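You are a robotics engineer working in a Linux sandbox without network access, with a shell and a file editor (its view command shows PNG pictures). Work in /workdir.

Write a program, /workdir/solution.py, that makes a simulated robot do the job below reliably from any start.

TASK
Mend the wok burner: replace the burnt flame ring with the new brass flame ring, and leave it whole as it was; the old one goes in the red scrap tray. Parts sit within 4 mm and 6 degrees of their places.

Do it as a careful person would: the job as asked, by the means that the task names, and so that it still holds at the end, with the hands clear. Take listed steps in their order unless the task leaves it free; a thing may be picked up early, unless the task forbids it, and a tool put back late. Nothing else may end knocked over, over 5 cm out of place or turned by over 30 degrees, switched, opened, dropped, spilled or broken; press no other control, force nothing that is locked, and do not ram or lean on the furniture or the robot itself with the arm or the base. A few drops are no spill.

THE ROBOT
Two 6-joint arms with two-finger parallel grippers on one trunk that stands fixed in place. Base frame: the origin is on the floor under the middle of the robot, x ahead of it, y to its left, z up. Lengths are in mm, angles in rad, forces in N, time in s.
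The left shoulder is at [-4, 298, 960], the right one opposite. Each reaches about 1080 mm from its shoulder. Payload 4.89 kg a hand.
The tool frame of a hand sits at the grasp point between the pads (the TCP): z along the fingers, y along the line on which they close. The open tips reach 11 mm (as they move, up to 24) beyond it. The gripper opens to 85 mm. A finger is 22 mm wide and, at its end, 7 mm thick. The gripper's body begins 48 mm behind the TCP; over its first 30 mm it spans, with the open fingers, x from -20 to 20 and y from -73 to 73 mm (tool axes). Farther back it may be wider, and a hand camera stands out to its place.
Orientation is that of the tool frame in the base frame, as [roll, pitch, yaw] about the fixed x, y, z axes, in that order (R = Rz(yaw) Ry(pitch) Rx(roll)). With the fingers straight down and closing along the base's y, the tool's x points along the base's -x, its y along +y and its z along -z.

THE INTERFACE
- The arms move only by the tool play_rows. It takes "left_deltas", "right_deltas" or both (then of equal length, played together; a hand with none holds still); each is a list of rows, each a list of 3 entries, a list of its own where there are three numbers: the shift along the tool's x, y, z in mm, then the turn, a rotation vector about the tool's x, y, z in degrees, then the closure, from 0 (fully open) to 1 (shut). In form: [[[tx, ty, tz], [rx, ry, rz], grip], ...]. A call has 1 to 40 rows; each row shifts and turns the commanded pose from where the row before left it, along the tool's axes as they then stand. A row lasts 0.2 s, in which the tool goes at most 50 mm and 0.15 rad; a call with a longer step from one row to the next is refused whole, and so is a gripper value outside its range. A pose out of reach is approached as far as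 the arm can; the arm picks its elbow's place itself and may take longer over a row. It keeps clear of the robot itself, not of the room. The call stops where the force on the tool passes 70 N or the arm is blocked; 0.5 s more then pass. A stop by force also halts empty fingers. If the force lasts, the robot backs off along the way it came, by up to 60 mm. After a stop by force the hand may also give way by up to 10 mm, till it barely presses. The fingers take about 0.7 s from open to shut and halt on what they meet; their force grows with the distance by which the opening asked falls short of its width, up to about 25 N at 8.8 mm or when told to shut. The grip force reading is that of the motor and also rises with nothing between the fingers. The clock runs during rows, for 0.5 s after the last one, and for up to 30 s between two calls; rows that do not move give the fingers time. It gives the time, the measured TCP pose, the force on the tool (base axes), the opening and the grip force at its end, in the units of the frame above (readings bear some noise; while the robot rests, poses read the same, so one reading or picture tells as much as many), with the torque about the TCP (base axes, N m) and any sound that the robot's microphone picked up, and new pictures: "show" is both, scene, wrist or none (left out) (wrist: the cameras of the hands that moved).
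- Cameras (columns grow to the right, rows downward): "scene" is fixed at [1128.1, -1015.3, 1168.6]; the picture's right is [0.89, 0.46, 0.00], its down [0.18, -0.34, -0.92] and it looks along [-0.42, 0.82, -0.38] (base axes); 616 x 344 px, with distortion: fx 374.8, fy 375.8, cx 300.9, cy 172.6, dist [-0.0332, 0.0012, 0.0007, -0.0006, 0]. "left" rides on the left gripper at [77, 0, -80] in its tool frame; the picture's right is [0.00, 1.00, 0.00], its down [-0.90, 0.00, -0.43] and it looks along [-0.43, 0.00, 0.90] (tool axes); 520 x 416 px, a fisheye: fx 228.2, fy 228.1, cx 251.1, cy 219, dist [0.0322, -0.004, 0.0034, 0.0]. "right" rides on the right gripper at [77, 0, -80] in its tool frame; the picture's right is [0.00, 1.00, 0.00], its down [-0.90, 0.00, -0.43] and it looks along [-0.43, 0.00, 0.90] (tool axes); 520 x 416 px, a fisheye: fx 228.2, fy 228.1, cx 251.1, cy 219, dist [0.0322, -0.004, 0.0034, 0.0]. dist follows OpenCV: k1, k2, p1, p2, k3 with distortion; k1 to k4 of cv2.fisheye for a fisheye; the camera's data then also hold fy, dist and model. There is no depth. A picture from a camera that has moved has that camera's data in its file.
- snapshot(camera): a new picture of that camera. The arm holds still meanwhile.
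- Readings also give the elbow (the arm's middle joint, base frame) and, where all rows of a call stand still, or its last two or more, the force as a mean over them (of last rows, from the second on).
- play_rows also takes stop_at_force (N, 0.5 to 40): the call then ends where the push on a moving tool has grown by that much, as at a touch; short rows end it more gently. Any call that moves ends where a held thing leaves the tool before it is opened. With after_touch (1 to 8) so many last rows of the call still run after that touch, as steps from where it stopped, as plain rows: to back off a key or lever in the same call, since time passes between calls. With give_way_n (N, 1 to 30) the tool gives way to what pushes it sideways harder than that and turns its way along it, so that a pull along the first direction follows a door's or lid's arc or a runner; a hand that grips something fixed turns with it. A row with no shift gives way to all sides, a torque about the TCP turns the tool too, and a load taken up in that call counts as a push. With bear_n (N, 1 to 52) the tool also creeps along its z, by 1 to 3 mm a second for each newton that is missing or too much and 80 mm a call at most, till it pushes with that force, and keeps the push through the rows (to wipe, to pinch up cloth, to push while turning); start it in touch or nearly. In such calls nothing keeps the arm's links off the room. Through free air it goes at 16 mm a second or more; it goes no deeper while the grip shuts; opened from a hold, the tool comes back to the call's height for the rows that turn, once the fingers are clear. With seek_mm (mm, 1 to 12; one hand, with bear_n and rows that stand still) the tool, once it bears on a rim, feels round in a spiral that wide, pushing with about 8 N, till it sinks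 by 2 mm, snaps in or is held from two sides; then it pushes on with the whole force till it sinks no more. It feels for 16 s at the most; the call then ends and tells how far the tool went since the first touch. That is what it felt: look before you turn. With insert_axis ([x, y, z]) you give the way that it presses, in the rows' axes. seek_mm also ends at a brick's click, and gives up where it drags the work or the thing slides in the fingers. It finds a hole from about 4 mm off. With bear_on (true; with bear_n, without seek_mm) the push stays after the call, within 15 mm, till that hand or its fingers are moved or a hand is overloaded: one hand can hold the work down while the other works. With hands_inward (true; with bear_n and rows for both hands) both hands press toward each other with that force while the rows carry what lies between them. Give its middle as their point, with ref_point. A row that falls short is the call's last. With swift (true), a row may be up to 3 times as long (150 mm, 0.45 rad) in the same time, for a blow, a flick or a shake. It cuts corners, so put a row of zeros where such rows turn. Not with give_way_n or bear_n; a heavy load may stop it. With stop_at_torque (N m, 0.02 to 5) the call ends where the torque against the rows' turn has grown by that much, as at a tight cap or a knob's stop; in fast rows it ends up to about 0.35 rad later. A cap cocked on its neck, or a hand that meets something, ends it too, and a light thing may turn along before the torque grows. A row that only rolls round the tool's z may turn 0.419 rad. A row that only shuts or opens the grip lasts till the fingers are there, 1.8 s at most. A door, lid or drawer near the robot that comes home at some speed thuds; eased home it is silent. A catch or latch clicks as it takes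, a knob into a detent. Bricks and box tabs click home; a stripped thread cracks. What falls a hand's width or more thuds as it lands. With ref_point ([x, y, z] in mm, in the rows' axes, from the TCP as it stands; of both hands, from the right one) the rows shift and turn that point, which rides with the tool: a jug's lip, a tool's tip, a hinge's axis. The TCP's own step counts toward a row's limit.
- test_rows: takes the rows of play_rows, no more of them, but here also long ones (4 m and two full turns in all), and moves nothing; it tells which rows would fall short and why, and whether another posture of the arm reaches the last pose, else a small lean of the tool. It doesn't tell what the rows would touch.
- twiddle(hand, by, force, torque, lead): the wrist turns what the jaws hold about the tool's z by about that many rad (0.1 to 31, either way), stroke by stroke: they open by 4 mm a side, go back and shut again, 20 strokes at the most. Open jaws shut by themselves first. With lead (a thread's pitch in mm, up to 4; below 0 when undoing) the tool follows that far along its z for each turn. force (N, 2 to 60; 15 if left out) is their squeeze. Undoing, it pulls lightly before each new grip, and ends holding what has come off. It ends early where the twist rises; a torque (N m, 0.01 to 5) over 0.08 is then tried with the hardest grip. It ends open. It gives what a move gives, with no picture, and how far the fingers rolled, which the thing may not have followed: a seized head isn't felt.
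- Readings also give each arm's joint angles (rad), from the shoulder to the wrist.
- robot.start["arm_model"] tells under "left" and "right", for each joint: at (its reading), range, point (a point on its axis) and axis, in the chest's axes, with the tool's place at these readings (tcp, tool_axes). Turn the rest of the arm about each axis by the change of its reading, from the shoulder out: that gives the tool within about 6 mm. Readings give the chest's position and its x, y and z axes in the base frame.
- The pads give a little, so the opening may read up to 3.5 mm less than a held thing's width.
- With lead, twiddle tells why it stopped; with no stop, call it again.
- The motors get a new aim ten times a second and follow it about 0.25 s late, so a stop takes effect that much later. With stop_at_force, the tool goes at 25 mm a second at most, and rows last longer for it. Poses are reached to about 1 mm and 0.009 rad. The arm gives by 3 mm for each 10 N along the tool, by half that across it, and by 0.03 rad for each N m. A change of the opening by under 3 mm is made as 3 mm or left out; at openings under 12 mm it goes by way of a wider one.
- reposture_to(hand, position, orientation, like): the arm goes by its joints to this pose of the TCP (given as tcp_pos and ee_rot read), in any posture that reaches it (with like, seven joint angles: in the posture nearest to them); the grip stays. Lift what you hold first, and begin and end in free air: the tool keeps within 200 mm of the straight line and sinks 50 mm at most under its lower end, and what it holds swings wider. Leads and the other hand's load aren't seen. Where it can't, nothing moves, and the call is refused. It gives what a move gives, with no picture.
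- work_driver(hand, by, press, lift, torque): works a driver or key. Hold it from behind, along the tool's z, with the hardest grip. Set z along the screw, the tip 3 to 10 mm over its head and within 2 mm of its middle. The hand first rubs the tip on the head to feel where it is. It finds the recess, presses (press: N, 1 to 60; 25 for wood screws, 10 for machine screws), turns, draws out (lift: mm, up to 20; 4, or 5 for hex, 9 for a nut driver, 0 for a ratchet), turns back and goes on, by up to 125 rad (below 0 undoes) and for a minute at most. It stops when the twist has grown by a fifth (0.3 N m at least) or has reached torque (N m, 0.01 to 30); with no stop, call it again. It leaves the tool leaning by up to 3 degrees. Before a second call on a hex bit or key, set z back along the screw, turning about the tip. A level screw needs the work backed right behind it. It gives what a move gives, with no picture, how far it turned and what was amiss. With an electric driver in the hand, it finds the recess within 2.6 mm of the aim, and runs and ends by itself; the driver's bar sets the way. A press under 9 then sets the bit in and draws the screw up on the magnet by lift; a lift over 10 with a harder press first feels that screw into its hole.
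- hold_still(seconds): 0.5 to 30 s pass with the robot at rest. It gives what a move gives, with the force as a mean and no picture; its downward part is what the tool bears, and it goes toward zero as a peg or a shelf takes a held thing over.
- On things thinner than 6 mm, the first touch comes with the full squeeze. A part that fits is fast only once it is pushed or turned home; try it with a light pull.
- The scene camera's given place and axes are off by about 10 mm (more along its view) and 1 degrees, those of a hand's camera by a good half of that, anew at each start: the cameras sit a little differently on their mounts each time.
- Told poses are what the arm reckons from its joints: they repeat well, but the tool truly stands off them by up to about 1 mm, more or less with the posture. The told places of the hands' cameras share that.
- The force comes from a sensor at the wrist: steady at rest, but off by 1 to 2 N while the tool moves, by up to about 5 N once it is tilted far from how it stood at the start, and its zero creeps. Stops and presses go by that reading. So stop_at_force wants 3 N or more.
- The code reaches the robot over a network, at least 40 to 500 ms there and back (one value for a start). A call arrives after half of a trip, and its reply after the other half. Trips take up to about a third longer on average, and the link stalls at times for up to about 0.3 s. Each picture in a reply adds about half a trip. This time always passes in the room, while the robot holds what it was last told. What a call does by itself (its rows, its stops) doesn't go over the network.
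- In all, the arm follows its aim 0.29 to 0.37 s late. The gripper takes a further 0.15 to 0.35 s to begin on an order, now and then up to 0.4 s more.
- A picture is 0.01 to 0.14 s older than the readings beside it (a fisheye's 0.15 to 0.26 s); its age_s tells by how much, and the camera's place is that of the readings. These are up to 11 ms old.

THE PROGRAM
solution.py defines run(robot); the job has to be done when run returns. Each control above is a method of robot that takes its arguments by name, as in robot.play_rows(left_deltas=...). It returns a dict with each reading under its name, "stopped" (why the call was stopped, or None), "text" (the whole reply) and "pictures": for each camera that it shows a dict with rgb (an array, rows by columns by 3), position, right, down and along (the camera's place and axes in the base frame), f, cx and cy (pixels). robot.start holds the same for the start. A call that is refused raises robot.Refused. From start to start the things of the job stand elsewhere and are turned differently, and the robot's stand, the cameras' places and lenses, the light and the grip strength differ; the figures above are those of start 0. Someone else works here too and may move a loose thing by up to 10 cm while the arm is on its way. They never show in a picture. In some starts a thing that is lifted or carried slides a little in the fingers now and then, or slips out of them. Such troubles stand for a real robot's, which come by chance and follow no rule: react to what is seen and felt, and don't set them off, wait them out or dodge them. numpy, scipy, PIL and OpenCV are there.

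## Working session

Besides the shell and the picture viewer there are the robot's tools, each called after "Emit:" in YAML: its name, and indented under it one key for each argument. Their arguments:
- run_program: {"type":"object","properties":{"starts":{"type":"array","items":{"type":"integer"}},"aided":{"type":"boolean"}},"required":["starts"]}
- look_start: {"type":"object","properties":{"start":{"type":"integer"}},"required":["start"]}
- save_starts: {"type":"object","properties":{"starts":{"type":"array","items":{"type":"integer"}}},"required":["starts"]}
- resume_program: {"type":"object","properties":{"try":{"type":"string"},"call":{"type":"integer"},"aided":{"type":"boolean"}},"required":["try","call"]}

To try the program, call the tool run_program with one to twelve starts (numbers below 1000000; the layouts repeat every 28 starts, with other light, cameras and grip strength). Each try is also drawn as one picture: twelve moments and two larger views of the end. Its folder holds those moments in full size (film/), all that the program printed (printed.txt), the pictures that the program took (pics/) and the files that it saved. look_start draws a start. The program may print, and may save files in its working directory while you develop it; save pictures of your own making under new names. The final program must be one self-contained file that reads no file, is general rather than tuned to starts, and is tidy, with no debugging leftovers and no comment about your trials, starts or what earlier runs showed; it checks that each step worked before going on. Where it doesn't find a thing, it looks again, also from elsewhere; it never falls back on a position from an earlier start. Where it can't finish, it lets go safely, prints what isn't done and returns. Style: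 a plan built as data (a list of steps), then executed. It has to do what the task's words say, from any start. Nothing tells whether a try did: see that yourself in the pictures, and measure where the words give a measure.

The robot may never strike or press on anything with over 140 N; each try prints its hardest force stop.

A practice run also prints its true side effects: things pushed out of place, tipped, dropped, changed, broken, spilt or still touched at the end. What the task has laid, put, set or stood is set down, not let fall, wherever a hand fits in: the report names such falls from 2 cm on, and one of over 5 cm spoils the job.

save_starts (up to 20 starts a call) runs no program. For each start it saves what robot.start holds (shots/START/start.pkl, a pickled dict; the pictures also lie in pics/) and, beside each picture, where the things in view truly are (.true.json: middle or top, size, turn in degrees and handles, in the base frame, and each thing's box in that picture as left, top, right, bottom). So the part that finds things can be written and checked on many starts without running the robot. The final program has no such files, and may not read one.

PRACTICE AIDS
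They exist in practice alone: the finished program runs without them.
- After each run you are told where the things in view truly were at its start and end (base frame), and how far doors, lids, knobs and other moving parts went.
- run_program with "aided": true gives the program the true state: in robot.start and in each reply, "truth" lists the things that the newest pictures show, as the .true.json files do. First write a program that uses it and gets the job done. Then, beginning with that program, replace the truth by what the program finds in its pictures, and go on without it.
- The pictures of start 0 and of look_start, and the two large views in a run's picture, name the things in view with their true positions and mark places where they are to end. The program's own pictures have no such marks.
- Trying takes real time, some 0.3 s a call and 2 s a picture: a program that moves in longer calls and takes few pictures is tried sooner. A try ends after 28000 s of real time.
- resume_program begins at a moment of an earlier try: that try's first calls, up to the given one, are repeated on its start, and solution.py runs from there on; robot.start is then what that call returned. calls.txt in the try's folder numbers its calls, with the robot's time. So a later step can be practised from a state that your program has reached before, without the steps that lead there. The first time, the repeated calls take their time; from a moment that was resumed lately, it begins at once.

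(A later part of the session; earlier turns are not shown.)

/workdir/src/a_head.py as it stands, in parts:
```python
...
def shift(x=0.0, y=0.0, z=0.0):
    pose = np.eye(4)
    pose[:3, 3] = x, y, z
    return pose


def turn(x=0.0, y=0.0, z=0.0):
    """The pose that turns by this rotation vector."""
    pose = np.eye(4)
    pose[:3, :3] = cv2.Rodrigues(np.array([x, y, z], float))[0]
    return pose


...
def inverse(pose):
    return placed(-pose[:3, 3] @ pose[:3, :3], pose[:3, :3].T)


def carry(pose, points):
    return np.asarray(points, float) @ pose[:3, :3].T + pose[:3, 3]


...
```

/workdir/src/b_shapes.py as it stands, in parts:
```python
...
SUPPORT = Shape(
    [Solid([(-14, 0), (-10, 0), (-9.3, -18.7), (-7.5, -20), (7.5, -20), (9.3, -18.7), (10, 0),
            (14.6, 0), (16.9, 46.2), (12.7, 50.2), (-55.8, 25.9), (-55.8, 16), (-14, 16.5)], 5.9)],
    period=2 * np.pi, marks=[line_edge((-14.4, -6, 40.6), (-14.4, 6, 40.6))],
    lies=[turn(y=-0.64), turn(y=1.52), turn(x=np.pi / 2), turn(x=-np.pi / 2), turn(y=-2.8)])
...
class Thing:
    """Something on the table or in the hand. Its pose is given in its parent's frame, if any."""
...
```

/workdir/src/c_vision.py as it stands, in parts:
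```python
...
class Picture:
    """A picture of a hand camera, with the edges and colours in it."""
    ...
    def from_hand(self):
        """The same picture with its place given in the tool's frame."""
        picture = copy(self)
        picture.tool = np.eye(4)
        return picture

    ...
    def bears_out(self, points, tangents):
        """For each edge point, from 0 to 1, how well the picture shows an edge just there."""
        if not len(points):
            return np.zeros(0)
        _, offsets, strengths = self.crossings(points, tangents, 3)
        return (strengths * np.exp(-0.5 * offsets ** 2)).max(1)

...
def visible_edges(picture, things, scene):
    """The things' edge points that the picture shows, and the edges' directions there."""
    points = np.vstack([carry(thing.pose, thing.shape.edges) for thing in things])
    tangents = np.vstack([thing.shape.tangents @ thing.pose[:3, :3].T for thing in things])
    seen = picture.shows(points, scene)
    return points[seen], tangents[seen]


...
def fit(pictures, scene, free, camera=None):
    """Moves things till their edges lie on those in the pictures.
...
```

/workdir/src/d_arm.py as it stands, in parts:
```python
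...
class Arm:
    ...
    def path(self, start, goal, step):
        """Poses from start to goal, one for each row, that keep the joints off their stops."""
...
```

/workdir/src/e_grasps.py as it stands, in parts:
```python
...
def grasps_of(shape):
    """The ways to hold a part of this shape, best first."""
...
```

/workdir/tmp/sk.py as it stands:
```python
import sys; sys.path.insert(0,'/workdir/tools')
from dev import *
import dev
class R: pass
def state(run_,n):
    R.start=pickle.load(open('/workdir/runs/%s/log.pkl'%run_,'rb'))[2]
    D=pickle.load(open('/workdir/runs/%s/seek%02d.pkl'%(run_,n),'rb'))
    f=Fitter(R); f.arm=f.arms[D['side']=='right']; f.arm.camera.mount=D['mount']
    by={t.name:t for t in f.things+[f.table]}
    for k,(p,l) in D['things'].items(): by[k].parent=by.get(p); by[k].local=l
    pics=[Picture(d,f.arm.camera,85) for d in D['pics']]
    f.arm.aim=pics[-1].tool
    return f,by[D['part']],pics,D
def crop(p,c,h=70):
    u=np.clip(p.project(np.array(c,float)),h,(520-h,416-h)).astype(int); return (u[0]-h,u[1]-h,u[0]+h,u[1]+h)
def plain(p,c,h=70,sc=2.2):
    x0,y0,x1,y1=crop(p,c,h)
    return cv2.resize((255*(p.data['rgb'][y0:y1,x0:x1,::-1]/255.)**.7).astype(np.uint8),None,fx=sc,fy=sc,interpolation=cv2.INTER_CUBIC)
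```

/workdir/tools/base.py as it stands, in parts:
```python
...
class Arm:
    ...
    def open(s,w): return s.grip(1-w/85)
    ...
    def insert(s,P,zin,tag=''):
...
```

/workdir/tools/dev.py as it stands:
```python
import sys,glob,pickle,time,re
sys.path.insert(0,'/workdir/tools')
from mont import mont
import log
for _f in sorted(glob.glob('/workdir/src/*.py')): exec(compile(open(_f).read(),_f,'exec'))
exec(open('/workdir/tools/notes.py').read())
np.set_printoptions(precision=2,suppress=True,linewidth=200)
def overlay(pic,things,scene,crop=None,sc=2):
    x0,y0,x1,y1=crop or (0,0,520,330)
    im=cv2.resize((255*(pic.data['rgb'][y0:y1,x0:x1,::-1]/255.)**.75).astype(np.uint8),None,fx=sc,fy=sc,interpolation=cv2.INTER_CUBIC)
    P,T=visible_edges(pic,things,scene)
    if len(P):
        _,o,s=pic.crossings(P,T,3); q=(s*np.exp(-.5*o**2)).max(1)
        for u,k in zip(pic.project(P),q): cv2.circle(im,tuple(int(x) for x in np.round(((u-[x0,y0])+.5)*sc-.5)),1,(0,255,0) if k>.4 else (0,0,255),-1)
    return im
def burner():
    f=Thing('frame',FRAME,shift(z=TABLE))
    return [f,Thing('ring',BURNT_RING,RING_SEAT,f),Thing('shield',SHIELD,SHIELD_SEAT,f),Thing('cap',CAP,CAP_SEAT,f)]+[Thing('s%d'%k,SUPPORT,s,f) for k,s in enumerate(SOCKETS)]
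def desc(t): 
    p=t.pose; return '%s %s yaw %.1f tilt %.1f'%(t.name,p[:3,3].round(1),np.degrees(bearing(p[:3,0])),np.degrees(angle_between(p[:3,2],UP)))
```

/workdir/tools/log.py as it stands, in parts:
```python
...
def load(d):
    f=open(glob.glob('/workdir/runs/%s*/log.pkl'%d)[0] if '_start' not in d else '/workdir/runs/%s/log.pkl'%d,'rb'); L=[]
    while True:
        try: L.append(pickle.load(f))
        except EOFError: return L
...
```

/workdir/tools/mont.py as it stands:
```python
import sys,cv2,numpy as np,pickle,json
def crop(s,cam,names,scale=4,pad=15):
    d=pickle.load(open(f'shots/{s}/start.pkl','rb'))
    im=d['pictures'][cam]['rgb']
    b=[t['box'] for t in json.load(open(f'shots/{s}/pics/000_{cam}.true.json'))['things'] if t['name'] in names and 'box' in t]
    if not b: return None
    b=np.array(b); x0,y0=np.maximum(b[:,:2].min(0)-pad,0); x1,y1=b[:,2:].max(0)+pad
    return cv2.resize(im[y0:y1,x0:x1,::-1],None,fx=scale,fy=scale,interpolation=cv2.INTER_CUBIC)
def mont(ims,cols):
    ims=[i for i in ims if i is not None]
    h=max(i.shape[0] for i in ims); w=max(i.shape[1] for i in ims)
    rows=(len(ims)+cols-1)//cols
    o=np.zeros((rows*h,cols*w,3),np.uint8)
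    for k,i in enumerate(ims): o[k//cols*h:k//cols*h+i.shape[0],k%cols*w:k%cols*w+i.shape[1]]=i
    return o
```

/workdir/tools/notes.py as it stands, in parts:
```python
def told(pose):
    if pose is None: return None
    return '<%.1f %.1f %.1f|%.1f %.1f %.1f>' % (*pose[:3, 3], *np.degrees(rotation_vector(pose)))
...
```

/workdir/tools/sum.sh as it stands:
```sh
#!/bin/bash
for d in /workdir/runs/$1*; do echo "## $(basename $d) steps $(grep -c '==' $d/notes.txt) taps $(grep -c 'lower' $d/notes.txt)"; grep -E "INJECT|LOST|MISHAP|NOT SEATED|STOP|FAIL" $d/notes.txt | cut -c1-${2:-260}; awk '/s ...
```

Emit:
run_program:
  starts: [2,4,6,11,15,17]
  aided: true

```text
start 2: the program ran to its end; ended at 1124 s after 500 calls; force stops 0; side effects: none; picture: runs/030_start2/film.png
truly, at the start (base frame, mm): wok burner frame middle [858.0, -231.0, 782.0], turned -34.0 degrees; wind shield middle [863.0, -223.0, 821.0], turned -34.0 degrees; brass flame ring middle [617.0, -133.0, 751.0], turned 160.0 degrees; burner cap middle [863.0, -223.0, 826.0], turned -34.0 degrees; pan support middle [911.0, -154.0, 840.0], turned 56.0 degrees; pan support middle [779.0, -217.0, 840.0], turned 176.0 degrees; pan support middle [900.0, -299.0, 840.0], turned -64.0 degrees; burnt flame ring middle [863.0, -223.0, 811.0], turned -34.0 degrees; red scrap tray top [1041.0, -444.0, 744.0], turned -26.0 degrees; slotted block middle [700.0, 7.0, 753.0], turned -45.0 degrees
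truly, at the end (base frame, mm): wok burner frame middle [858.0, -231.0, 782.0], turned -34.0 degrees; wind shield middle [864.0, -224.0, 821.0], turned -42.0 degrees; brass flame ring middle [864.0, -224.0, 811.0], turned 154.0 degrees; burner cap middle [863.0, -223.0, 826.0], turned -36.0 degrees; pan support middle [912.0, -153.0, 840.0], turned 56.0 degrees; pan support middle [779.0, -216.0, 840.0], turned 176.0 degrees; pan support middle [900.0, -300.0, 840.0], turned -65.0 degrees; burnt flame ring middle [1041.0, -444.0, 755.0], turned -42.0 degrees; red scrap tray top [1041.0, -444.0, 744.0], turned -26.0 degrees; leaflet middle [1089.0, 5.0, 873.0], turned -51.0 degrees; slotted block middle [700.0, 7.0, 753.0], turned -45.0 degrees; red scrap tray middle [1041.0, -444.0, 751.0], turned -26.0 degrees
real 1483 cpu 185 calls 500

start 4: the program ran to its end; ended at 960 s after 428 calls; force stops 0; side effects: none; picture: runs/030_start4/film.png
truly, at the start (base frame, mm): wok burner frame middle [812.0, 325.0, 782.0], turned 11.0 degrees; wind shield middle [810.0, 334.0, 821.0], turned 11.0 degrees; brass flame ring middle [555.0, 260.0, 751.0], turned 22.0 degrees; burner cap middle [810.0, 334.0, 826.0], turned 11.0 degrees; pan support middle [793.0, 416.0, 840.0], turned 101.0 degrees; pan support middle [746.0, 278.0, 840.0], turned -139.0 degrees; pan support middle [890.0, 307.0, 840.0], turned -19.0 degrees; burnt flame ring middle [810.0, 334.0, 811.0], turned 11.0 degrees; red scrap tray top [1098.0, 266.0, 744.0], turned -24.0 degrees; slotted block middle [540.0, 400.0, 753.0], turned 0.0 degrees
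truly, at the end (base frame, mm): wok burner frame middle [812.0, 325.0, 782.0], turned 11.0 degrees; wind shield middle [809.0, 335.0, 821.0], turned 13.0 degrees; brass flame ring middle [810.0, 335.0, 811.0], turned 17.0 degrees; burner cap middle [810.0, 334.0, 826.0], turned 9.0 degrees; pan support middle [793.0, 416.0, 840.0], turned 101.0 degrees; pan support middle [747.0, 278.0, 840.0], turned -138.0 degrees; pan support middle [890.0, 307.0, 840.0], turned -18.0 degrees; burnt flame ring middle [1094.0, 269.0, 755.0], turned 7.0 degrees; red scrap tray top [1098.0, 266.0, 744.0], turned -24.0 degrees; leaflet middle [919.0, 617.0, 873.0], turned 0.0 degrees; slotted block middle [540.0, 400.0, 753.0], turned 0.0 degrees; red scrap tray middle [1098.0, 266.0, 751.0], turned -24.0 degrees
real 1392 cpu 177 calls 428

start 6: the program ran to its end; ended at 1727 s after 679 calls; force stops 0; side effects: none; picture: runs/030_start6/film.png
truly, at the start (base frame, mm): wok burner frame middle [784.0, -341.0, 782.0], turned -47.0 degrees; wind shield middle [790.0, -334.0, 821.0], turned -47.0 degrees; brass flame ring middle [506.0, -227.0, 751.0], turned 176.0 degrees; burner cap middle [790.0, -334.0, 826.0], turned -47.0 degrees; pan support middle [852.0, -277.0, 840.0], turned 43.0 degrees; pan support middle [709.0, -310.0, 840.0], turned 163.0 degrees; pan support middle [809.0, -417.0, 840.0], turned -77.0 degrees; burnt flame ring middle [790.0, -334.0, 811.0], turned -47.0 degrees; red scrap tray top [968.0, -530.0, 744.0], turned -13.0 degrees; slotted block middle [629.0, -134.0, 753.0], turned -45.0 degrees
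truly, at the end (base frame, mm): wok burner frame middle [784.0, -340.0, 782.0], turned -47.0 degrees; wind shield middle [789.0, -332.0, 821.0], turned -51.0 degrees; brass flame ring middle [790.0, -333.0, 811.0], turned 175.0 degrees; burner cap middle [790.0, -333.0, 826.0], turned -46.0 degrees; pan support middle [616.0, -148.0, 782.0], turned 45.0 degrees; pan support middle [661.0, -193.0, 782.0], turned 45.0 degrees; pan support middle [626.0, 123.0, 761.0], turned -46.0 degrees; burnt flame ring middle [967.0, -528.0, 755.0], turned -43.0 degrees; red scrap tray top [968.0, -530.0, 744.0], turned -13.0 degrees; slotted block middle [629.0, -134.0, 753.0], turned -45.0 degrees
Stopped: the pan support 3 does not get to its place. Not done: put the pan support 3 back in its socket; put the pan support 2 back in its socket; put the pan support 1 back in its socket.
real 2480 cpu 204 calls 679

start 11: the program ran to its end; ended at 892 s after 409 calls; force stops 0; side effects: none; picture: runs/030_start11/film.png
truly, at the start (base frame, mm): wok burner frame middle [800.0, 250.0, 782.0], turned -7.0 degrees; wind shield middle [801.0, 259.0, 821.0], turned -7.0 degrees; brass flame ring middle [580.0, 178.0, 751.0], turned 30.0 degrees; burner cap middle [801.0, 259.0, 826.0], turned -7.0 degrees; pan support middle [811.0, 342.0, 840.0], turned 83.0 degrees; pan support middle [723.0, 225.0, 840.0], turned -157.0 degrees; pan support middle [869.0, 208.0, 840.0], turned -37.0 degrees; burnt flame ring middle [801.0, 259.0, 811.0], turned -7.0 degrees; red scrap tray top [1047.0, 198.0, 744.0], turned 6.0 degrees; slotted block middle [540.0, 350.0, 753.0], turned 0.0 degrees; leaflet middle [926.0, 553.0, 873.0], turned 10.0 degrees
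truly, at the end (base frame, mm): wok burner frame middle [800.0, 250.0, 782.0], turned -7.0 degrees; wind shield middle [802.0, 259.0, 821.0], turned -5.0 degrees; brass flame ring middle [801.0, 259.0, 811.0], turned 24.0 degrees; burner cap middle [801.0, 258.0, 826.0], turned -7.0 degrees; pan support middle [811.0, 343.0, 840.0], turned 84.0 degrees; pan support middle [723.0, 226.0, 840.0], turned -156.0 degrees; pan support middle [869.0, 208.0, 840.0], turned -37.0 degrees; burnt flame ring middle [1047.0, 198.0, 755.0], turned -8.0 degrees; red scrap tray top [1047.0, 198.0, 744.0], turned 6.0 degrees; leaflet middle [926.0, 553.0, 873.0], turned 10.0 degrees; red scrap tray middle [1047.0, 198.0, 751.0], turned 6.0 degrees; slotted block middle [540.0, 350.0, 753.0], turned 0.0 degrees
real 1290 cpu 113 calls 409

start 15: the program ran to its end; ended at 1030 s after 458 calls; force stops 0; side effects: none; picture: runs/030_start15/film.png
truly, at the start (base frame, mm): wok burner frame middle [773.0, 357.0, 782.0], turned 11.0 degrees; wind shield middle [771.0, 366.0, 821.0], turned 11.0 degrees; brass flame ring middle [554.0, 258.0, 751.0], turned 9.0 degrees; burner cap middle [771.0, 366.0, 826.0], turned 11.0 degrees; pan support middle [755.0, 449.0, 840.0], turned 101.0 degrees; pan support middle [708.0, 310.0, 840.0], turned -139.0 degrees; pan support middle [851.0, 338.0, 840.0], turned -19.0 degrees; burnt flame ring middle [771.0, 366.0, 811.0], turned 11.0 degrees; red scrap tray top [1044.0, 328.0, 744.0], turned -6.0 degrees; slotted block middle [490.0, 400.0, 753.0], turned 0.0 degrees
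truly, at the end (base frame, mm): wok burner frame middle [773.0, 357.0, 782.0], turned 11.0 degrees; wind shield middle [771.0, 366.0, 821.0], turned 11.0 degrees; brass flame ring middle [771.0, 366.0, 811.0], turned 5.0 degrees; burner cap middle [771.0, 367.0, 826.0], turned 9.0 degrees; pan support middle [755.0, 450.0, 840.0], turned 101.0 degrees; pan support middle [708.0, 310.0, 840.0], turned -139.0 degrees; pan support middle [851.0, 339.0, 840.0], turned -19.0 degrees; burnt flame ring middle [1045.0, 328.0, 755.0], turned 10.0 degrees; red scrap tray top [1044.0, 328.0, 744.0], turned -6.0 degrees; leaflet middle [842.0, 686.0, 873.0], turned -2.0 degrees; red scrap tray middle [1044.0, 328.0, 751.0], turned -6.0 degrees; slotted block middle [489.0, 400.0, 753.0], turned 0.0 degrees
real 1506 cpu 195 calls 458

start 17: the program ran to its end; ended at 681 s after 297 calls; force stops 0; side effects: none; picture: runs/030_start17/film.png
truly, at the start (base frame, mm): wok burner frame middle [808.0, -269.0, 782.0], turned -61.0 degrees; wind shield middle [816.0, -265.0, 821.0], turned -61.0 degrees; brass flame ring middle [635.0, -112.0, 751.0], turned -54.0 degrees; burner cap middle [816.0, -265.0, 826.0], turned -61.0 degrees; pan support middle [890.0, -223.0, 840.0], turned 29.0 degrees; pan support middle [743.0, -221.0, 840.0], turned 149.0 degrees; pan support middle [815.0, -349.0, 840.0], turned -91.0 degrees; burnt flame ring middle [816.0, -265.0, 811.0], turned -61.0 degrees; red scrap tray top [1064.0, -389.0, 744.0], turned -53.0 degrees; slotted block middle [700.0, 7.0, 753.0], turned -45.0 degrees
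truly, at the end (base frame, mm): wok burner frame middle [808.0, -269.0, 782.0], turned -61.0 degrees; wind shield middle [819.0, -254.0, 830.0], turned -66.0 degrees; brass flame ring middle [816.0, -265.0, 811.0], turned -54.0 degrees; burner cap middle [815.0, -266.0, 826.0], turned -61.0 degrees; pan support middle [687.0, -7.0, 782.0], turned 45.0 degrees; pan support middle [733.0, -53.0, 782.0], turned 45.0 degrees; pan support middle [817.0, -208.0, 820.0], turned -28.0 degrees; burnt flame ring middle [1050.0, -391.0, 755.0], turned -68.0 degrees; red scrap tray top [1064.0, -389.0, 744.0], turned -53.0 degrees; leaflet middle [1013.0, 16.0, 873.0], turned -44.0 degrees; slotted block middle [700.0, 7.0, 753.0], turned -45.0 degrees; red scrap tray middle [1064.0, -389.0, 751.0], turned -53.0 degrees
Stopped: the fingers cannot get at the pan support 3. Not done: put the pan support 3 back in its socket; put the pan support 2 back in its socket; put the pan support 1 back in its socket.
real 991 cpu 136 calls 297
```

```bash
cd /workdir; tools/sum.sh 030 150 | grep -v "has slipped\|LOST" | head -50; grep -h "\] shield" runs/030*/notes.txt | cut -c1-150;  grep -v "try \|steer\|track\|found" runs/030_start6/notes.txt | awk '/back in its socket/{p=1} p' | grep -v "held.* 1 " | head -70 | cut -c1-150
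```

```text
## 030_start11 steps 18 taps 15
[231] INJECT drop pan support 3 [854.  259.4 925. ]
[308] INJECT drop pan support 2 [857.9 286.8 925. ]
## 030_start15 steps 18 taps 12
[75] INJECT drop pan support 3 [711.9 380.2 925. ]
[260] INJECT drop pan support 3 [715.  346.6 925. ]
[368] INJECT drop pan support 2 [823.3 335.4 925. ]
## 030_start17 steps 10 taps 10
[76] INJECT drop pan support 3 [ 824.8 -197.6  925. ]
[277] INJECT drop pan support 3 [ 832.1 -212.9  925. ]
[296] FAIL the fingers cannot get at the pan support 3
## 030_start2 steps 18 taps 14
[77] INJECT drop pan support 3 [ 893.  -164.4  925. ]
[287] INJECT drop pan support 3 [ 813.8 -267.1  925. ]
[412] INJECT drop pan support 2 [ 905.7 -174.5  925. ]
## 030_start4 steps 18 taps 15
[113] 220.2 STOP ['heard: thud', 'stopped in row 6 (left hand): the held thing left the tool; the commanded pose is now the measured one']
[232] INJECT drop pan support 3 [862.4 352.9 925. ]
[276] MISHAP the pan support 3 is not where it should be
[327] INJECT drop pan support 2 [788.9 270.5 925. ]
## 030_start6 steps 10 taps 25
[47] 121.3 STOP ['stopped in row 8 (right hand): the held thing left the tool; the commanded pose is now the measured one']
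[180] INJECT drop pan support 3 [ 787.8 -394.8  925. ]
[339] 895.7 STOP ['stopped in row 6 (right hand): the held thing left the tool; the commanded pose is now the measured one']
[391] INJECT drop pan support 3 [ 794.8 -276.7  925. ]
[421] MISHAP something is in the way
[428] MISHAP something is in the way
[445] MISHAP something is in the way
[452] MISHAP something is in the way
[469] MISHAP something is in the way
[476] MISHAP something is in the way
[483] MISHAP something is in the way
[490] MISHAP something is in the way
[507] MISHAP something is in the way
[514] MISHAP something is in the way
[531] MISHAP something is in the way
[538] MISHAP something is in the way
[555] MISHAP something is in the way
[583] MISHAP something is in the way
[590] MISHAP something is in the way
[597] MISHAP something is in the way
[614] MISHAP something is in the way
[621] MISHAP something is in the way
[672] MISHAP something is in the way
[672] FAIL the pan support 3 does not get to its place
[86] shield [0.49, 0.79, 0.79, 0.79, 0.75, 0.5, 0.48, 0.49] <0.3 0.9 70.2|-4.6 1.7 -0.2>
[87] shield [0.69, 0.85, 0.85, 0.45, 0.34, 0.32, 0.35, 0.4] <5.7 10.6 75.4|-16.6 10.7 0.5>
[288] shield [0.83, 0.83, 0.83, 0.48, 0.39, 0.33, 0.39, 0.45] <5.2 5.3 75.2|-10.0 9.6 -1.2>
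[88] shield [0.84, 0.83, 0.47, 0.38, 0.32, 0.42, 0.53, 0.83] <4.7 0.1 75.0|-0.2 10.9 0.0>
[298] shield [0.35, 0.34, 0.4, 0.78, 0.79, 0.53, 0.4, 0.35] <-11.8 -0.1 75.1|-0.7 -19.3 -0.1>
[377] == put the pan support 3 back in its socket
[377] route back in its socket [3.1 0. ] <-52.0 -90.1 85.0|-0.0 -0.0 -120.0>
[381] confirm pan support 3 0.78 <-0.2 -0.0 0.3|-0.7 -0.4 -0.1>
[381] take pan support 3 [3.1 0. ] 12 -2.35
[385] grip 11.9 [0.  0.1 0.3] <0.3 -0.4 0.6|0.5 -0.2 -0.3> [ 0.  0. 30.]
[391] INJECT drop pan support 3 [ 794.8 -276.7  925. ]
[393] LOST pan support 3 0.0 [ 798.3 -273.3  892.3]
[393] MISHAP the pan support 3 has slipped
[402] seek pan support 3 96 0.54 table <795.5 -280.7 831.5|9.3 -23.2 44.0>
[410] seek pan support 3 155 0.59 table <795.4 -280.6 832.0|9.5 -23.3 44.1>
[410] route back in its socket [ 3.1 -0.5] <-52.0 -90.1 85.0|-0.0 -0.0 -120.0>
[412] confirm pan support 3 0.81 <-0.4 0.1 0.5|-0.4 -0.3 -0.1>
[412] take pan support 3 [ 3.1 -0.5] 12 -2.36
[416] grip 11.9 [ 0.2 -1.  -0.6] <-0.2 -0.2 -0.1|0.0 -0.0 0.0> [ 0.  0. 30.]
[421] MISHAP something is in the way
[424] route back in its socket [ 3.1 -0.5] <-52.0 -90.1 85.0|-0.0 -0.0 -120.0>
[428] MISHAP something is in the way
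[431] route back in its socket [ 3.1 -0.5] <-52.0 -90.1 85.0|-0.0 -0.0 -120.0>
[437] held pan support 3 2 -3.1 0.35 <-8.1 0.7 11.8|-0.0 -3.1 0.1>
[440] lower (0, 0) 30.9 F [-0.2 -0.3  2.4] at [ 0.2  0.4 31.2]
[445] MISHAP something is in the way
[448] route back in its socket [ 3.1 -0.5] <-52.0 -90.1 85.0|-0.0 -0.0 -120.0>
[452] MISHAP something is in the way
[455] route back in its socket [ 3.1 -0.5] <-52.0 -90.1 85.0|-0.0 -0.0 -120.0>
[461] held pan support 3 2 -2.0 0.38 <-6.8 0.9 6.0|0.1 4.4 -0.3>
[464] lower (0, 0) 36.7 F [0.3 0.4 0.8] at [ 0.   0.3 37. ]
[469] MISHAP something is in the way
[472] route back in its socket [ 3.1 -0.5] <-52.0 -90.1 85.0|-0.0 -0.0 -120.0>
[476] MISHAP something is in the way
[479] route back in its socket [ 3.1 -0.5] <-52.0 -90.1 85.0|-0.0 -0.0 -120.0>
[483] MISHAP something is in the way
[486] route back in its socket [ 3.1 -0.5] <-52.0 -90.1 85.0|-0.0 -0.0 -120.0>
[490] MISHAP something is in the way
[493] route back in its socket [ 3.1 -0.5] <-52.0 -90.1 85.0|-0.0 -0.0 -120.0>
[499] held pan support 3 2 -1.0 0.37 <-1.7 0.9 1.1|0.1 11.4 -0.1>
[502] lower (0, 0) 43.8 F [ 0.2 -0.  -0.2] at [ 2.7  1.7 44.1]
[507] MISHAP something is in the way
[510] route back in its socket [ 3.1 -0.5] <-52.0 -90.1 85.0|-0.0 -0.0 -120.0>
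[514] MISHAP something is in the way
[517] route back in its socket [ 3.1 -0.5] <-52.0 -90.1 85.0|-0.0 -0.0 -120.0>
[523] held pan support 3 2 1.2 0.38 <-4.4 1.1 2.2|0.1 0.9 -0.4>
[526] lower (0, 0) 41.4 F [-0.5  0.3  0.1] at [-0.6  0.8 41.7]
[531] MISHAP something is in the way
[534] route back in its socket [ 3.1 -0.5] <-52.0 -90.1 85.0|-0.0 -0.0 -120.0>
[538] MISHAP something is in the way
[541] route back in its socket [ 3.1 -0.5] <-52.0 -90.1 85.0|-0.0 -0.0 -120.0>
[547] held pan support 3 2 -4.0 0.28 <0.5 0.6 -0.8|-0.0 -3.1 0.1>
[550] lower (0, 0) 46.0 F [-0.1  0.1  0.5] at [-0.8  1.3 46.3]
[555] MISHAP something is in the way
[558] route back in its socket [ 3.1 -0.5] <-52.0 -90.1 85.0|-0.0 -0.0 -120.0>
[564] held pan support 3 2 -2.9 0.36 <-13.5 0.0 17.7|0.0 -3.0 -0.2>
[568] lower (0, 0) 23.0 F [ 0.  -0.4  2.6] at [ 0.5 -0.2 23.3]
[575] held pan support 3 2 -1.0 0.4 <-3.6 1.1 1.9|0.1 9.0 -0.3>
[578] lower (0, 0.9) 41.8 F [ 0.4  0.  -1.6] at [ 2.1  0.8 42.1]
[583] MISHAP something is in the way
[586] route back in its socket [ 3.1 -0.5] <-52.0 -90.1 85.0|-0.0 -0.0 -120.0>
[590] MISHAP something is in the way
[593] route back in its socket [ 3.1 -0.5] <-52.0 -90.1 85.0|-0.0 -0.0 -120.0>
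[597] MISHAP something is in the way
[600] route back in its socket [ 3.1 -0.5] <-52.0 -90.1 85.0|-0.0 -0.0 -120.0>
[606] held pan support 3 2 0.3 0.37 <-5.1 1.3 2.6|0.1 0.1 -0.4>
[609] lower (0, 0) 41.1 F [ 0.   0.1 -0.2] at [-1.3  0.2 41.4]
[614] MISHAP something is in the way
[617] route back in its socket [ 3.1 -0.5] <-52.0 -90.1 85.0|-0.0 -0.0 -120.0>
[621] MISHAP something is in the way
[624] route back in its socket [ 3.1 -0.5] <-52.0 -90.1 85.0|-0.0 -0.0 -120.0>
[630] held pan support 3 2 -6.1 0.3 <-10.1 0.6 16.6|-0.0 -3.4 0.0>
[636] lower (0, 0) 24.4 F [-0.  -0.5  0.2] at [ 0.6 -0.1 24.8]
[643] held pan support 3 2 -4.3 0.33 <-11.8 0.8 16.3|-0.0 -2.2 -0.2>
[647] lower (0, 0.9) 24.5 F [-0.5  0.7 -1.1] at [-0.3  0.6 24.8]
```

```bash
cd /workdir && cat tools/log.py | head -40; python tools/log.py 030_start6 3 1 412 423 433 437 461 499 >/dev/null; grep -v "try \|steer\|track\|found" runs/030_start6/notes.txt | awk '/\[647\]/{p=1} p' | cut -c1-150; grep -h "held" runs/02[12]*/notes.txt runs/029*/notes.txt runs/030*/notes.txt | grep -v "STOP" | awk '{n=$3" "$4; for(i=1;i<=NF;i++) if ($i ~ /^</) {m=$(i-2); s=$(i-1); k=$(i-3); break}; if (k==2) print n, int(s*10)/10}' | sort | uniq -c | awk '{printf "%s %s %s:%s  ", $2,$3,$4,$1} END{print ""}'
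```

```text
import pickle,glob,sys,cv2,numpy as np
sys.path.insert(0,'/workdir/tools')
from mont import mont
def load(d):
    f=open(glob.glob('/workdir/runs/%s*/log.pkl'%d)[0] if '_start' not in d else '/workdir/runs/%s/log.pkl'%d,'rb'); L=[]
    while True:
        try: L.append(pickle.load(f))
        except EOFError: return L
def pics(L):
    return [(i,c,p) for i,(n,k,r) in enumerate(L) for c,p in r.get('pictures',{}).items() if c!='scene']
if __name__=='__main__':
    # log.py run cols scale [call numbers]
    ims=[]
    for d in sys.argv[1].split(','):
        L=load(d); want=[int(x) for x in sys.argv[4:]]
        for i,c,p in pics(L):
            if want and i not in want: continue
            im=cv2.resize(np.ascontiguousarray(p['rgb'][...,::-1]),None,fx=float(sys.argv[3]),fy=float(sys.argv[3]),interpolation=cv2.INTER_AREA)
            cv2.putText(im,'%d %s'%(i,c[0]),(3,14),0,0.5,(0,255,255),1); ims.append(im)
    cv2.imwrite('/workdir/tmp/a.png',mont(ims,int(sys.argv[2])))
[647] lower (0, 0.9) 24.5 F [-0.5  0.7 -1.1] at [-0.3  0.6 24.8]
[650] held pan support 3 1 8.9 0.46 <-4.5 1.1 13.5|-0.0 1.3 -0.1>
[654] held pan support 3 2 1.6 0.36 <-7.1 0.9 16.2|-0.0 -0.9 -0.1>
[657] lower (0, -0.9) 30.8 F [0.5 0.2 0.8] at [ 0.1 -0.5 31.1]
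[660] held pan support 3 1 11.0 0.47 <-4.8 1.1 14.0|-0.0 0.5 -0.1>
[664] held pan support 3 2 -0.5 0.41 <-2.9 0.9 3.8|0.1 16.4 -0.3>
[667] lower (2.5, 0) 42.9 F [ 0.9 -0.2 -1.9] at [ 4.7  1.1 43.2]
[670] held pan support 3 1 19.2 0.54 <-2.0 -0.5 4.7|-0.0 -1.7 -0.1>
[672] MISHAP something is in the way
[672] FAIL the pan support 3 does not get to its place
brass flame 0.7:24  brass flame 0.8:1  burner cap 0.4:1  burner cap 0.5:11  burner cap 0.6:14  burner cap 0.7:5  burner cap 0.8:17  burner cap 0.9:3  burnt flame 0.6:8  burnt flame 0.7:17  burnt flame 0.8:3  pan support 0.2:1  pan support 0.3:12  pan support 0.4:12  pan support 0.5:33  pan support 0.6:31  pan support 0.7:77  pan support 0.8:45  the pan 0.8:1  wind shield 0.6:1  wind shield 0.7:25  wind shield 0.8:24  
```

View /workdir/tmp/a.png

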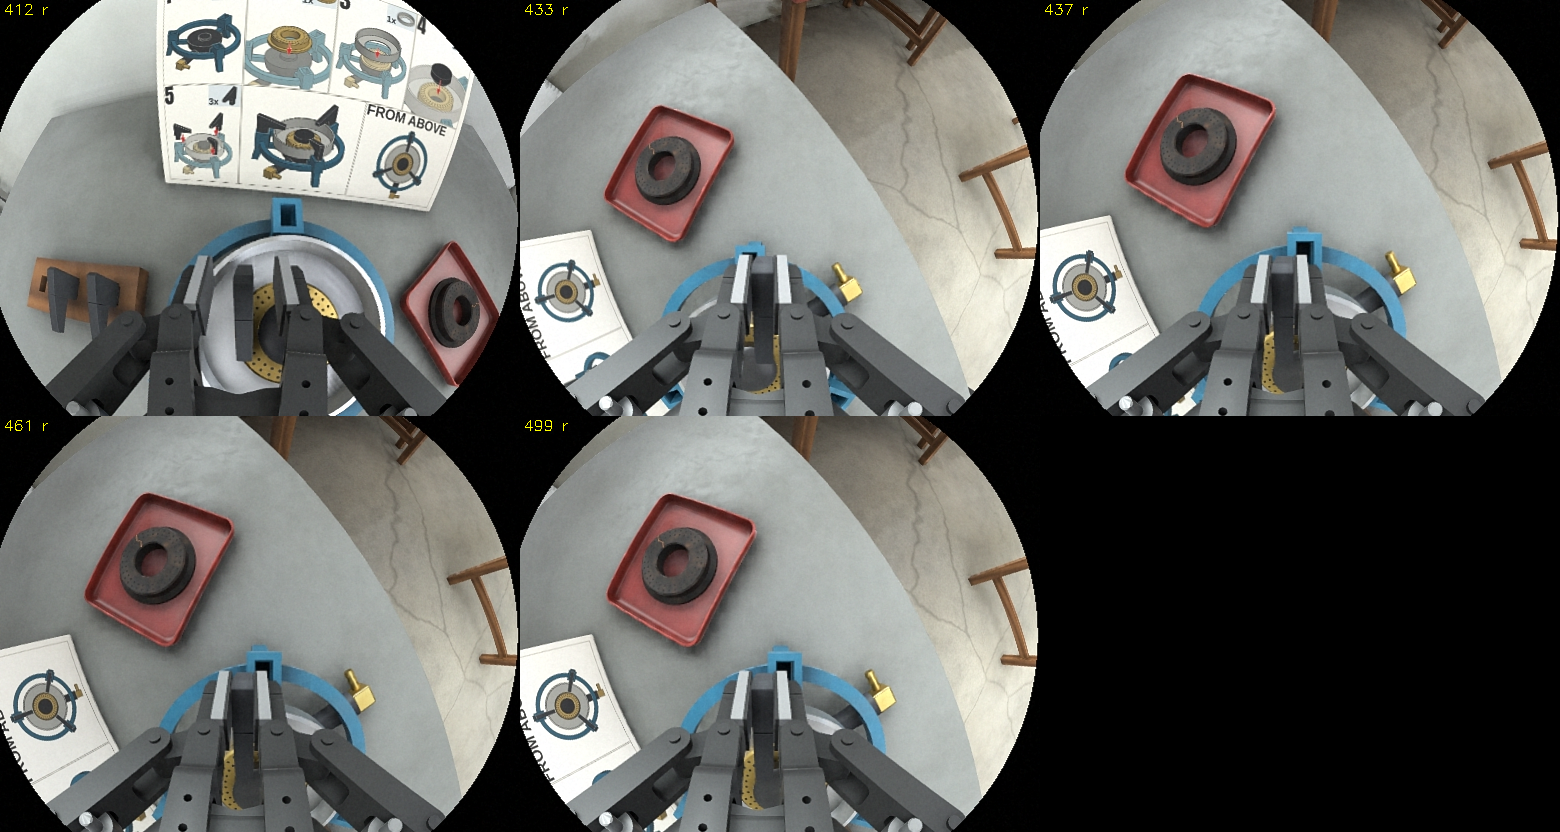

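```bash
cd /workdir && python - <<'E'
import sys; sys.path.insert(0,'tools')
import log, numpy as np
L=log.load('030_start6')
for i in list(range(416,446)):
    n,k,r=L[i]
    if n=='play_rows':
        d=np.array([x[0] for x in k['right_deltas']])
        print(i,len(d),d.sum(0).round(1),{a:b for a,b in k.items() if 'deltas' not in a},r['right_tcp_pos'],r['right_ee_rot'],r['right_contact_force'],(r['stopped'] or '')[:110], np.round(r['right_joint angles'],2)[[1,3,4,5]])
E
```

```text
416 1 [0. 0. 0.] {} [779.1, -296.0, 857.4] [3.133, -0.904, 0.785] [0.2, -1.0, -0.6]  [0.7  1.88 3.17 0.84]
417 7 [ 23.6   0.2 -18.5] {'stop_at_force': 25.0} [779.2, -295.5, 886.3] [3.133, -0.904, 0.785] [-0.3, -0.8, -3.2]  [0.65 1.87 3.11 0.84]
418 38 [ 19.9 -55.7 -55.1] {} [799.4, -429.6, 932.2] [3.14, -0.468, -1.342] [0.0, 0.8, -1.3]  [0.64 1.36 2.14 2.02]
420 6 [ -9.3 -27.   15. ] {} [824.8, -421.9, 914.6] [-3.138, -0.452, -1.347] [-0.1, 0.7, -1.5]  [0.72 1.28 2.13 2.  ]
421 5 [-8.8  0.  18. ] {'stop_at_force': 6.0} [825.7, -422.3, 901.7] [-3.137, -0.452, -1.347] [-0.1, 1.0, 1.3] stopped in row 5 (right hand): the force on the tool changed by as much as was asked; the commanded pose now l [0.73 1.29 2.15 2.  ]
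422 7 [ 22.    0.  -44.9] {} [825.4, -421.8, 952.0] [-3.138, -0.452, -1.347] [-0.1, 0.6, -1.7]  [0.68 1.24 2.05 2.  ]
423 19 [  2.9 -18.  -63.9] {} [850.5, -421.6, 1016.2] [3.14, 0.005, 3.142] [0.0, 0.1, -2.5]  [0.74 0.87 1.62 1.57]
425 19 [17.1 30.  85.7] {} [797.3, -428.1, 933.6] [3.14, -0.457, -1.348] [0.3, 0.6, -1.2]  [0.64 1.37 2.13 2.01]
427 6 [ -6.9 -28.7  18.1] {} [826.3, -424.4, 913.6] [-3.14, -0.56, -1.346] [-0.1, 0.6, -0.9]  [0.73 1.3  2.18 2.11]
428 5 [-10.7   0.   16.9] {'stop_at_force': 6.0} [826.1, -424.3, 902.3] [-3.138, -0.56, -1.346] [0.2, 1.0, 1.5] stopped in row 5 (right hand): the force on the tool changed by as much as was asked; the commanded pose now l [0.74 1.31 2.2  2.11]
429 7 [ 26.8  -0.  -42.2] {} [826.1, -424.8, 952.0] [-3.14, -0.56, -1.346] [-0.1, 1.1, -1.7]  [0.69 1.26 2.1  2.11]
430 19 [  6.4 -18.  -62.4] {} [851.4, -424.7, 1016.0] [3.135, -0.002, 3.14] [-0.2, 0.0, -1.8]  [0.75 0.86 1.6  1.56]
432 19 [11.9 30.8 85.7] {} [798.3, -430.9, 932.5] [3.14, -0.569, -1.347] [-0.4, 1.1, -1.2]  [0.65 1.39 2.19 2.12]
434 6 [ -8.5 -29.9   9.2] {} [826.9, -421.5, 919.8] [-3.142, -0.485, -1.34] [-0.5, 0.6, -1.5]  [0.72 1.27 2.13 2.04]
435 5 [-9.3  0.  17.7] {'stop_at_force': 6.0} [827.1, -420.6, 901.9] [3.14, -0.485, -1.34] [-0.5, 1.1, 3.6]  [0.74 1.29 2.16 2.04]
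436 2 [0. 0. 0.] {} [827.1, -420.6, 901.9] [3.14, -0.485, -1.34] [-0.7, 0.9, 3.9]  [0.74 1.29 2.16 2.04]
438 4 [ 5.9 14.9 -3.7] {} [813.1, -427.5, 906.2] [3.14, -0.518, -1.34] [0.1, 1.4, -1.4]  [0.7  1.35 2.2  2.07]
439 3 [-6.   0.  10.4] {'stop_at_force': 6.0} [813.7, -427.3, 902.1] [3.14, -0.518, -1.34] [0.1, 1.0, -0.9] stopped in row 3 (right hand): the force on the tool changed by as much as was asked; the commanded pose now l [0.71 1.35 2.21 2.07]
440 24 [-18.    0.   31.1] {'stop_at_force': 5.0} [813.8, -427.5, 902.0] [3.14, -0.518, -1.34] [-0.2, 1.1, 1.5] stopped in row 4 (right hand): the force on the tool changed by as much as was asked; the commanded pose now l [0.71 1.35 2.21 2.07]
441 4 [  9.6  -0.  -16.6] {} [813.4, -427.9, 921.2] [3.14, -0.518, -1.34] [0.3, 0.7, -1.6]  [0.69 1.33 2.17 2.07]
442 5 [ 12.5  14.  -21.6] {} [800.2, -431.1, 946.6] [3.14, -0.518, -1.34] [-0.4, 1.5, -1.5]  [0.63 1.36 2.14 2.07]
444 6 [-14.5 -28.5  28.2] {} [827.6, -424.6, 915.1] [-3.135, -0.333, -1.353] [-0.1, 0.5, -1.5]  [0.71 1.25 2.07 1.88]
445 5 [-6.5  0.  18.9] {'stop_at_force': 6.0} [828.0, -425.2, 910.1] [-3.134, -0.33, -1.353] [0.0, 0.6, 1.1] stopped in row 4 (right hand): the force on the tool changed by as much as was asked; the commanded pose now l [0.72 1.25 2.08 1.88]
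```

```bash
cd /workdir && cat > tmp/q8.py <<'E'
exec(open('/workdir/tmp/sk.py').read())
f,part,_,D=state('030_start6',len(glob.glob('/workdir/runs/030_start6/seek*.pkl')))
L=log.load('030_start6')
pics=[Picture(L[i][2]['pictures']['right'],f.arm.camera,12) for i in (433,437)]
g=[g for g in grasps_of(SUPPORT) if abs(g.kind[0]-np.pi)<.01 and abs(g.kind[1]+0.471)<.01][0]
gripped=inverse(g.pose)
stills=[p.from_hand() for p in pics]; down=-pics[-1].tool[2,:3]; part=Thing('s',SUPPORT); res=[]
for angle,slide in product((0,.13,-.13,.27,-.27,.4,-.4),range(0,41,4)):
    part.local=shift(*slide*down)@turn(y=angle)@gripped
    fit(stills,[part],[(part,np.eye(4),(1,.5,2,.004,.03,.004))])
    P,T=visible_edges(stills[0],[part],[part])
    shown=np.prod([s.bears_out(P,T)+.05 for s in stills],axis=0)**.5; w=1+1.5*T[:,1]**2
    res.append(((shown-.3)@w,shown@w/(w.sum()+5),len(P),part.local))
res.sort(key=lambda r:-r[0]); ims=[]
for r in res[:6]:
    part.local=r[3]; low=carry(pics[1].tool@r[3],SUPPORT.skin)[:,2].min()
    print(round(r[0],1),round(r[1],2),r[2],told(r[3]@inverse(gripped)),round(low,1))
for k in (0,2,4): part.local=res[k][3]; ims.append(overlay(stills[1],[part],[part],(205,225,285,385),5))
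part.local=shift(*25*down)@gripped; ims.append(overlay(stills[1],[part],[part],(205,225,285,385),5))
cv2.imwrite('/workdir/tmp/a.png',mont(ims,4))
E
python tmp/q8.py
```

```text
8.0 0.37 62 <-4.9 0.9 3.2|-0.1 8.1 -0.0> 845.9
5.6 0.34 71 <-3.4 0.6 3.7|0.0 24.0 0.1> 850.7
4.2 0.32 82 <-11.1 -0.5 20.1|-0.0 21.2 -0.1> 831.5
3.8 0.33 51 <-8.1 0.7 12.0|-0.0 -3.0 0.1> 835.1
3.8 0.32 79 <-9.5 -0.5 18.2|-0.0 21.5 -0.0> 834.0
3.3 0.32 45 <-13.2 0.3 18.8|-0.0 -3.6 0.1> 826.6
```

View /workdir/tmp/a.png

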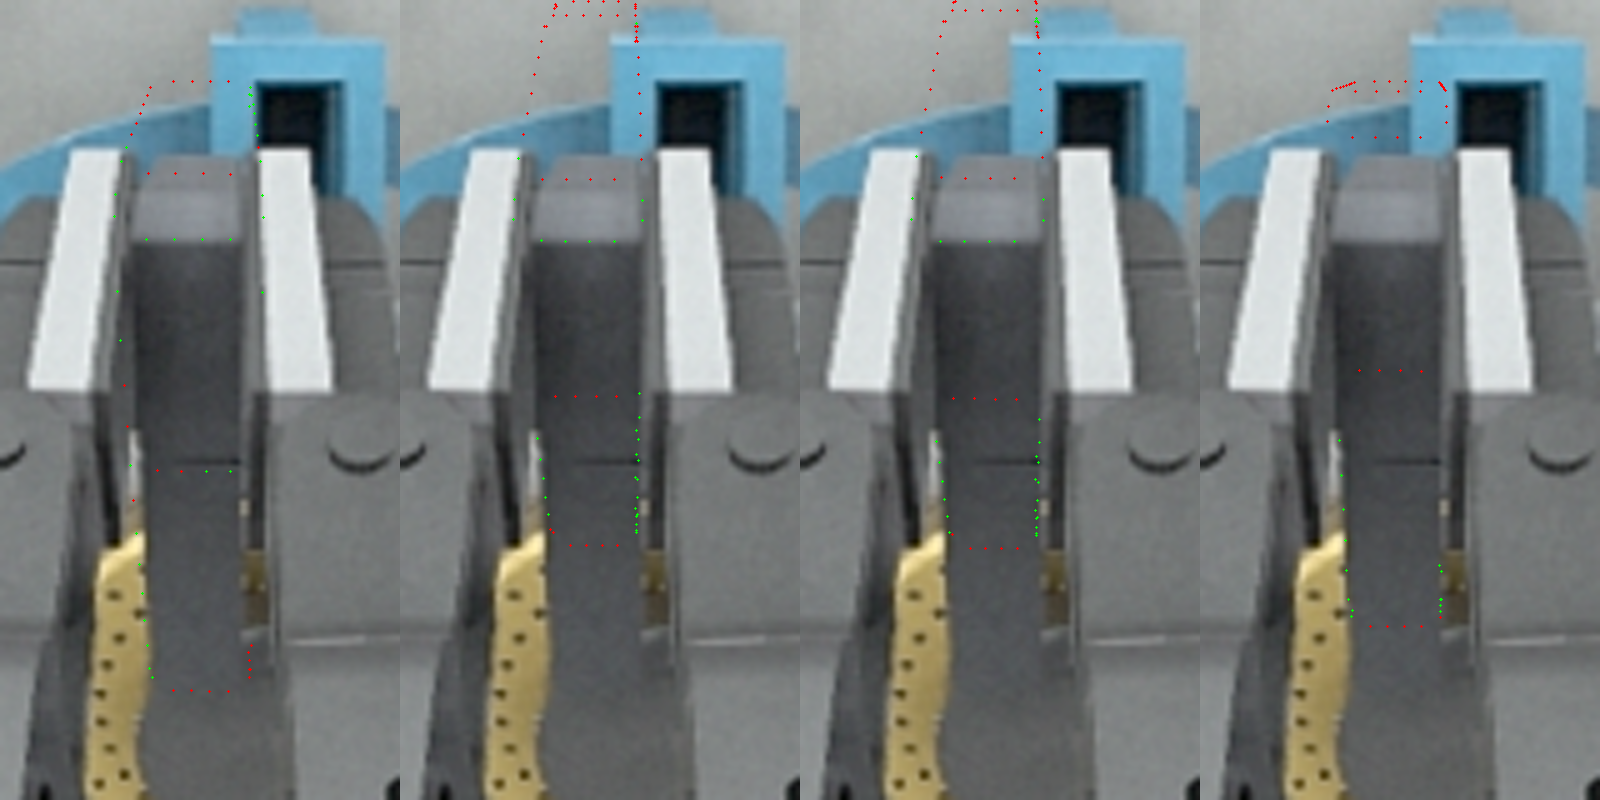

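```bash
cd /workdir && cat > tmp/q9.py <<'E'
src=open('/workdir/tmp/q8.py').read()
src=src.replace("for angle,slide in product((0,.13,-.13,.27,-.27,.4,-.4),range(0,41,4)):\n    part.local=shift(*slide*down)@","for angle,slide,side in product((0,.13,-.13,.27,-.27),range(0,37,4),range(-32,9,3)):\n    part.local=shift(side,0,slide)@")
exec(src); print(down)
E
python tmp/q9.py
```

```text
29.6 0.54 75 <-30.4 -0.4 25.2|0.0 7.3 -0.2> 814.4
27.8 0.62 46 <-20.6 0.3 16.9|-0.1 -0.4 -0.0> 825.5
27.3 0.62 46 <-21.3 0.2 17.6|-0.1 -0.4 -0.0> 824.6
26.9 0.54 69 <-29.5 -0.4 28.7|-0.0 0.9 -0.1> 811.0
26.7 0.52 73 <-29.9 -0.3 24.5|0.1 7.3 -0.2> 815.2
26.7 0.51 80 <-31.6 -0.4 27.0|0.1 7.2 -0.2> 812.2
[-0.47 -0.    0.88]
```

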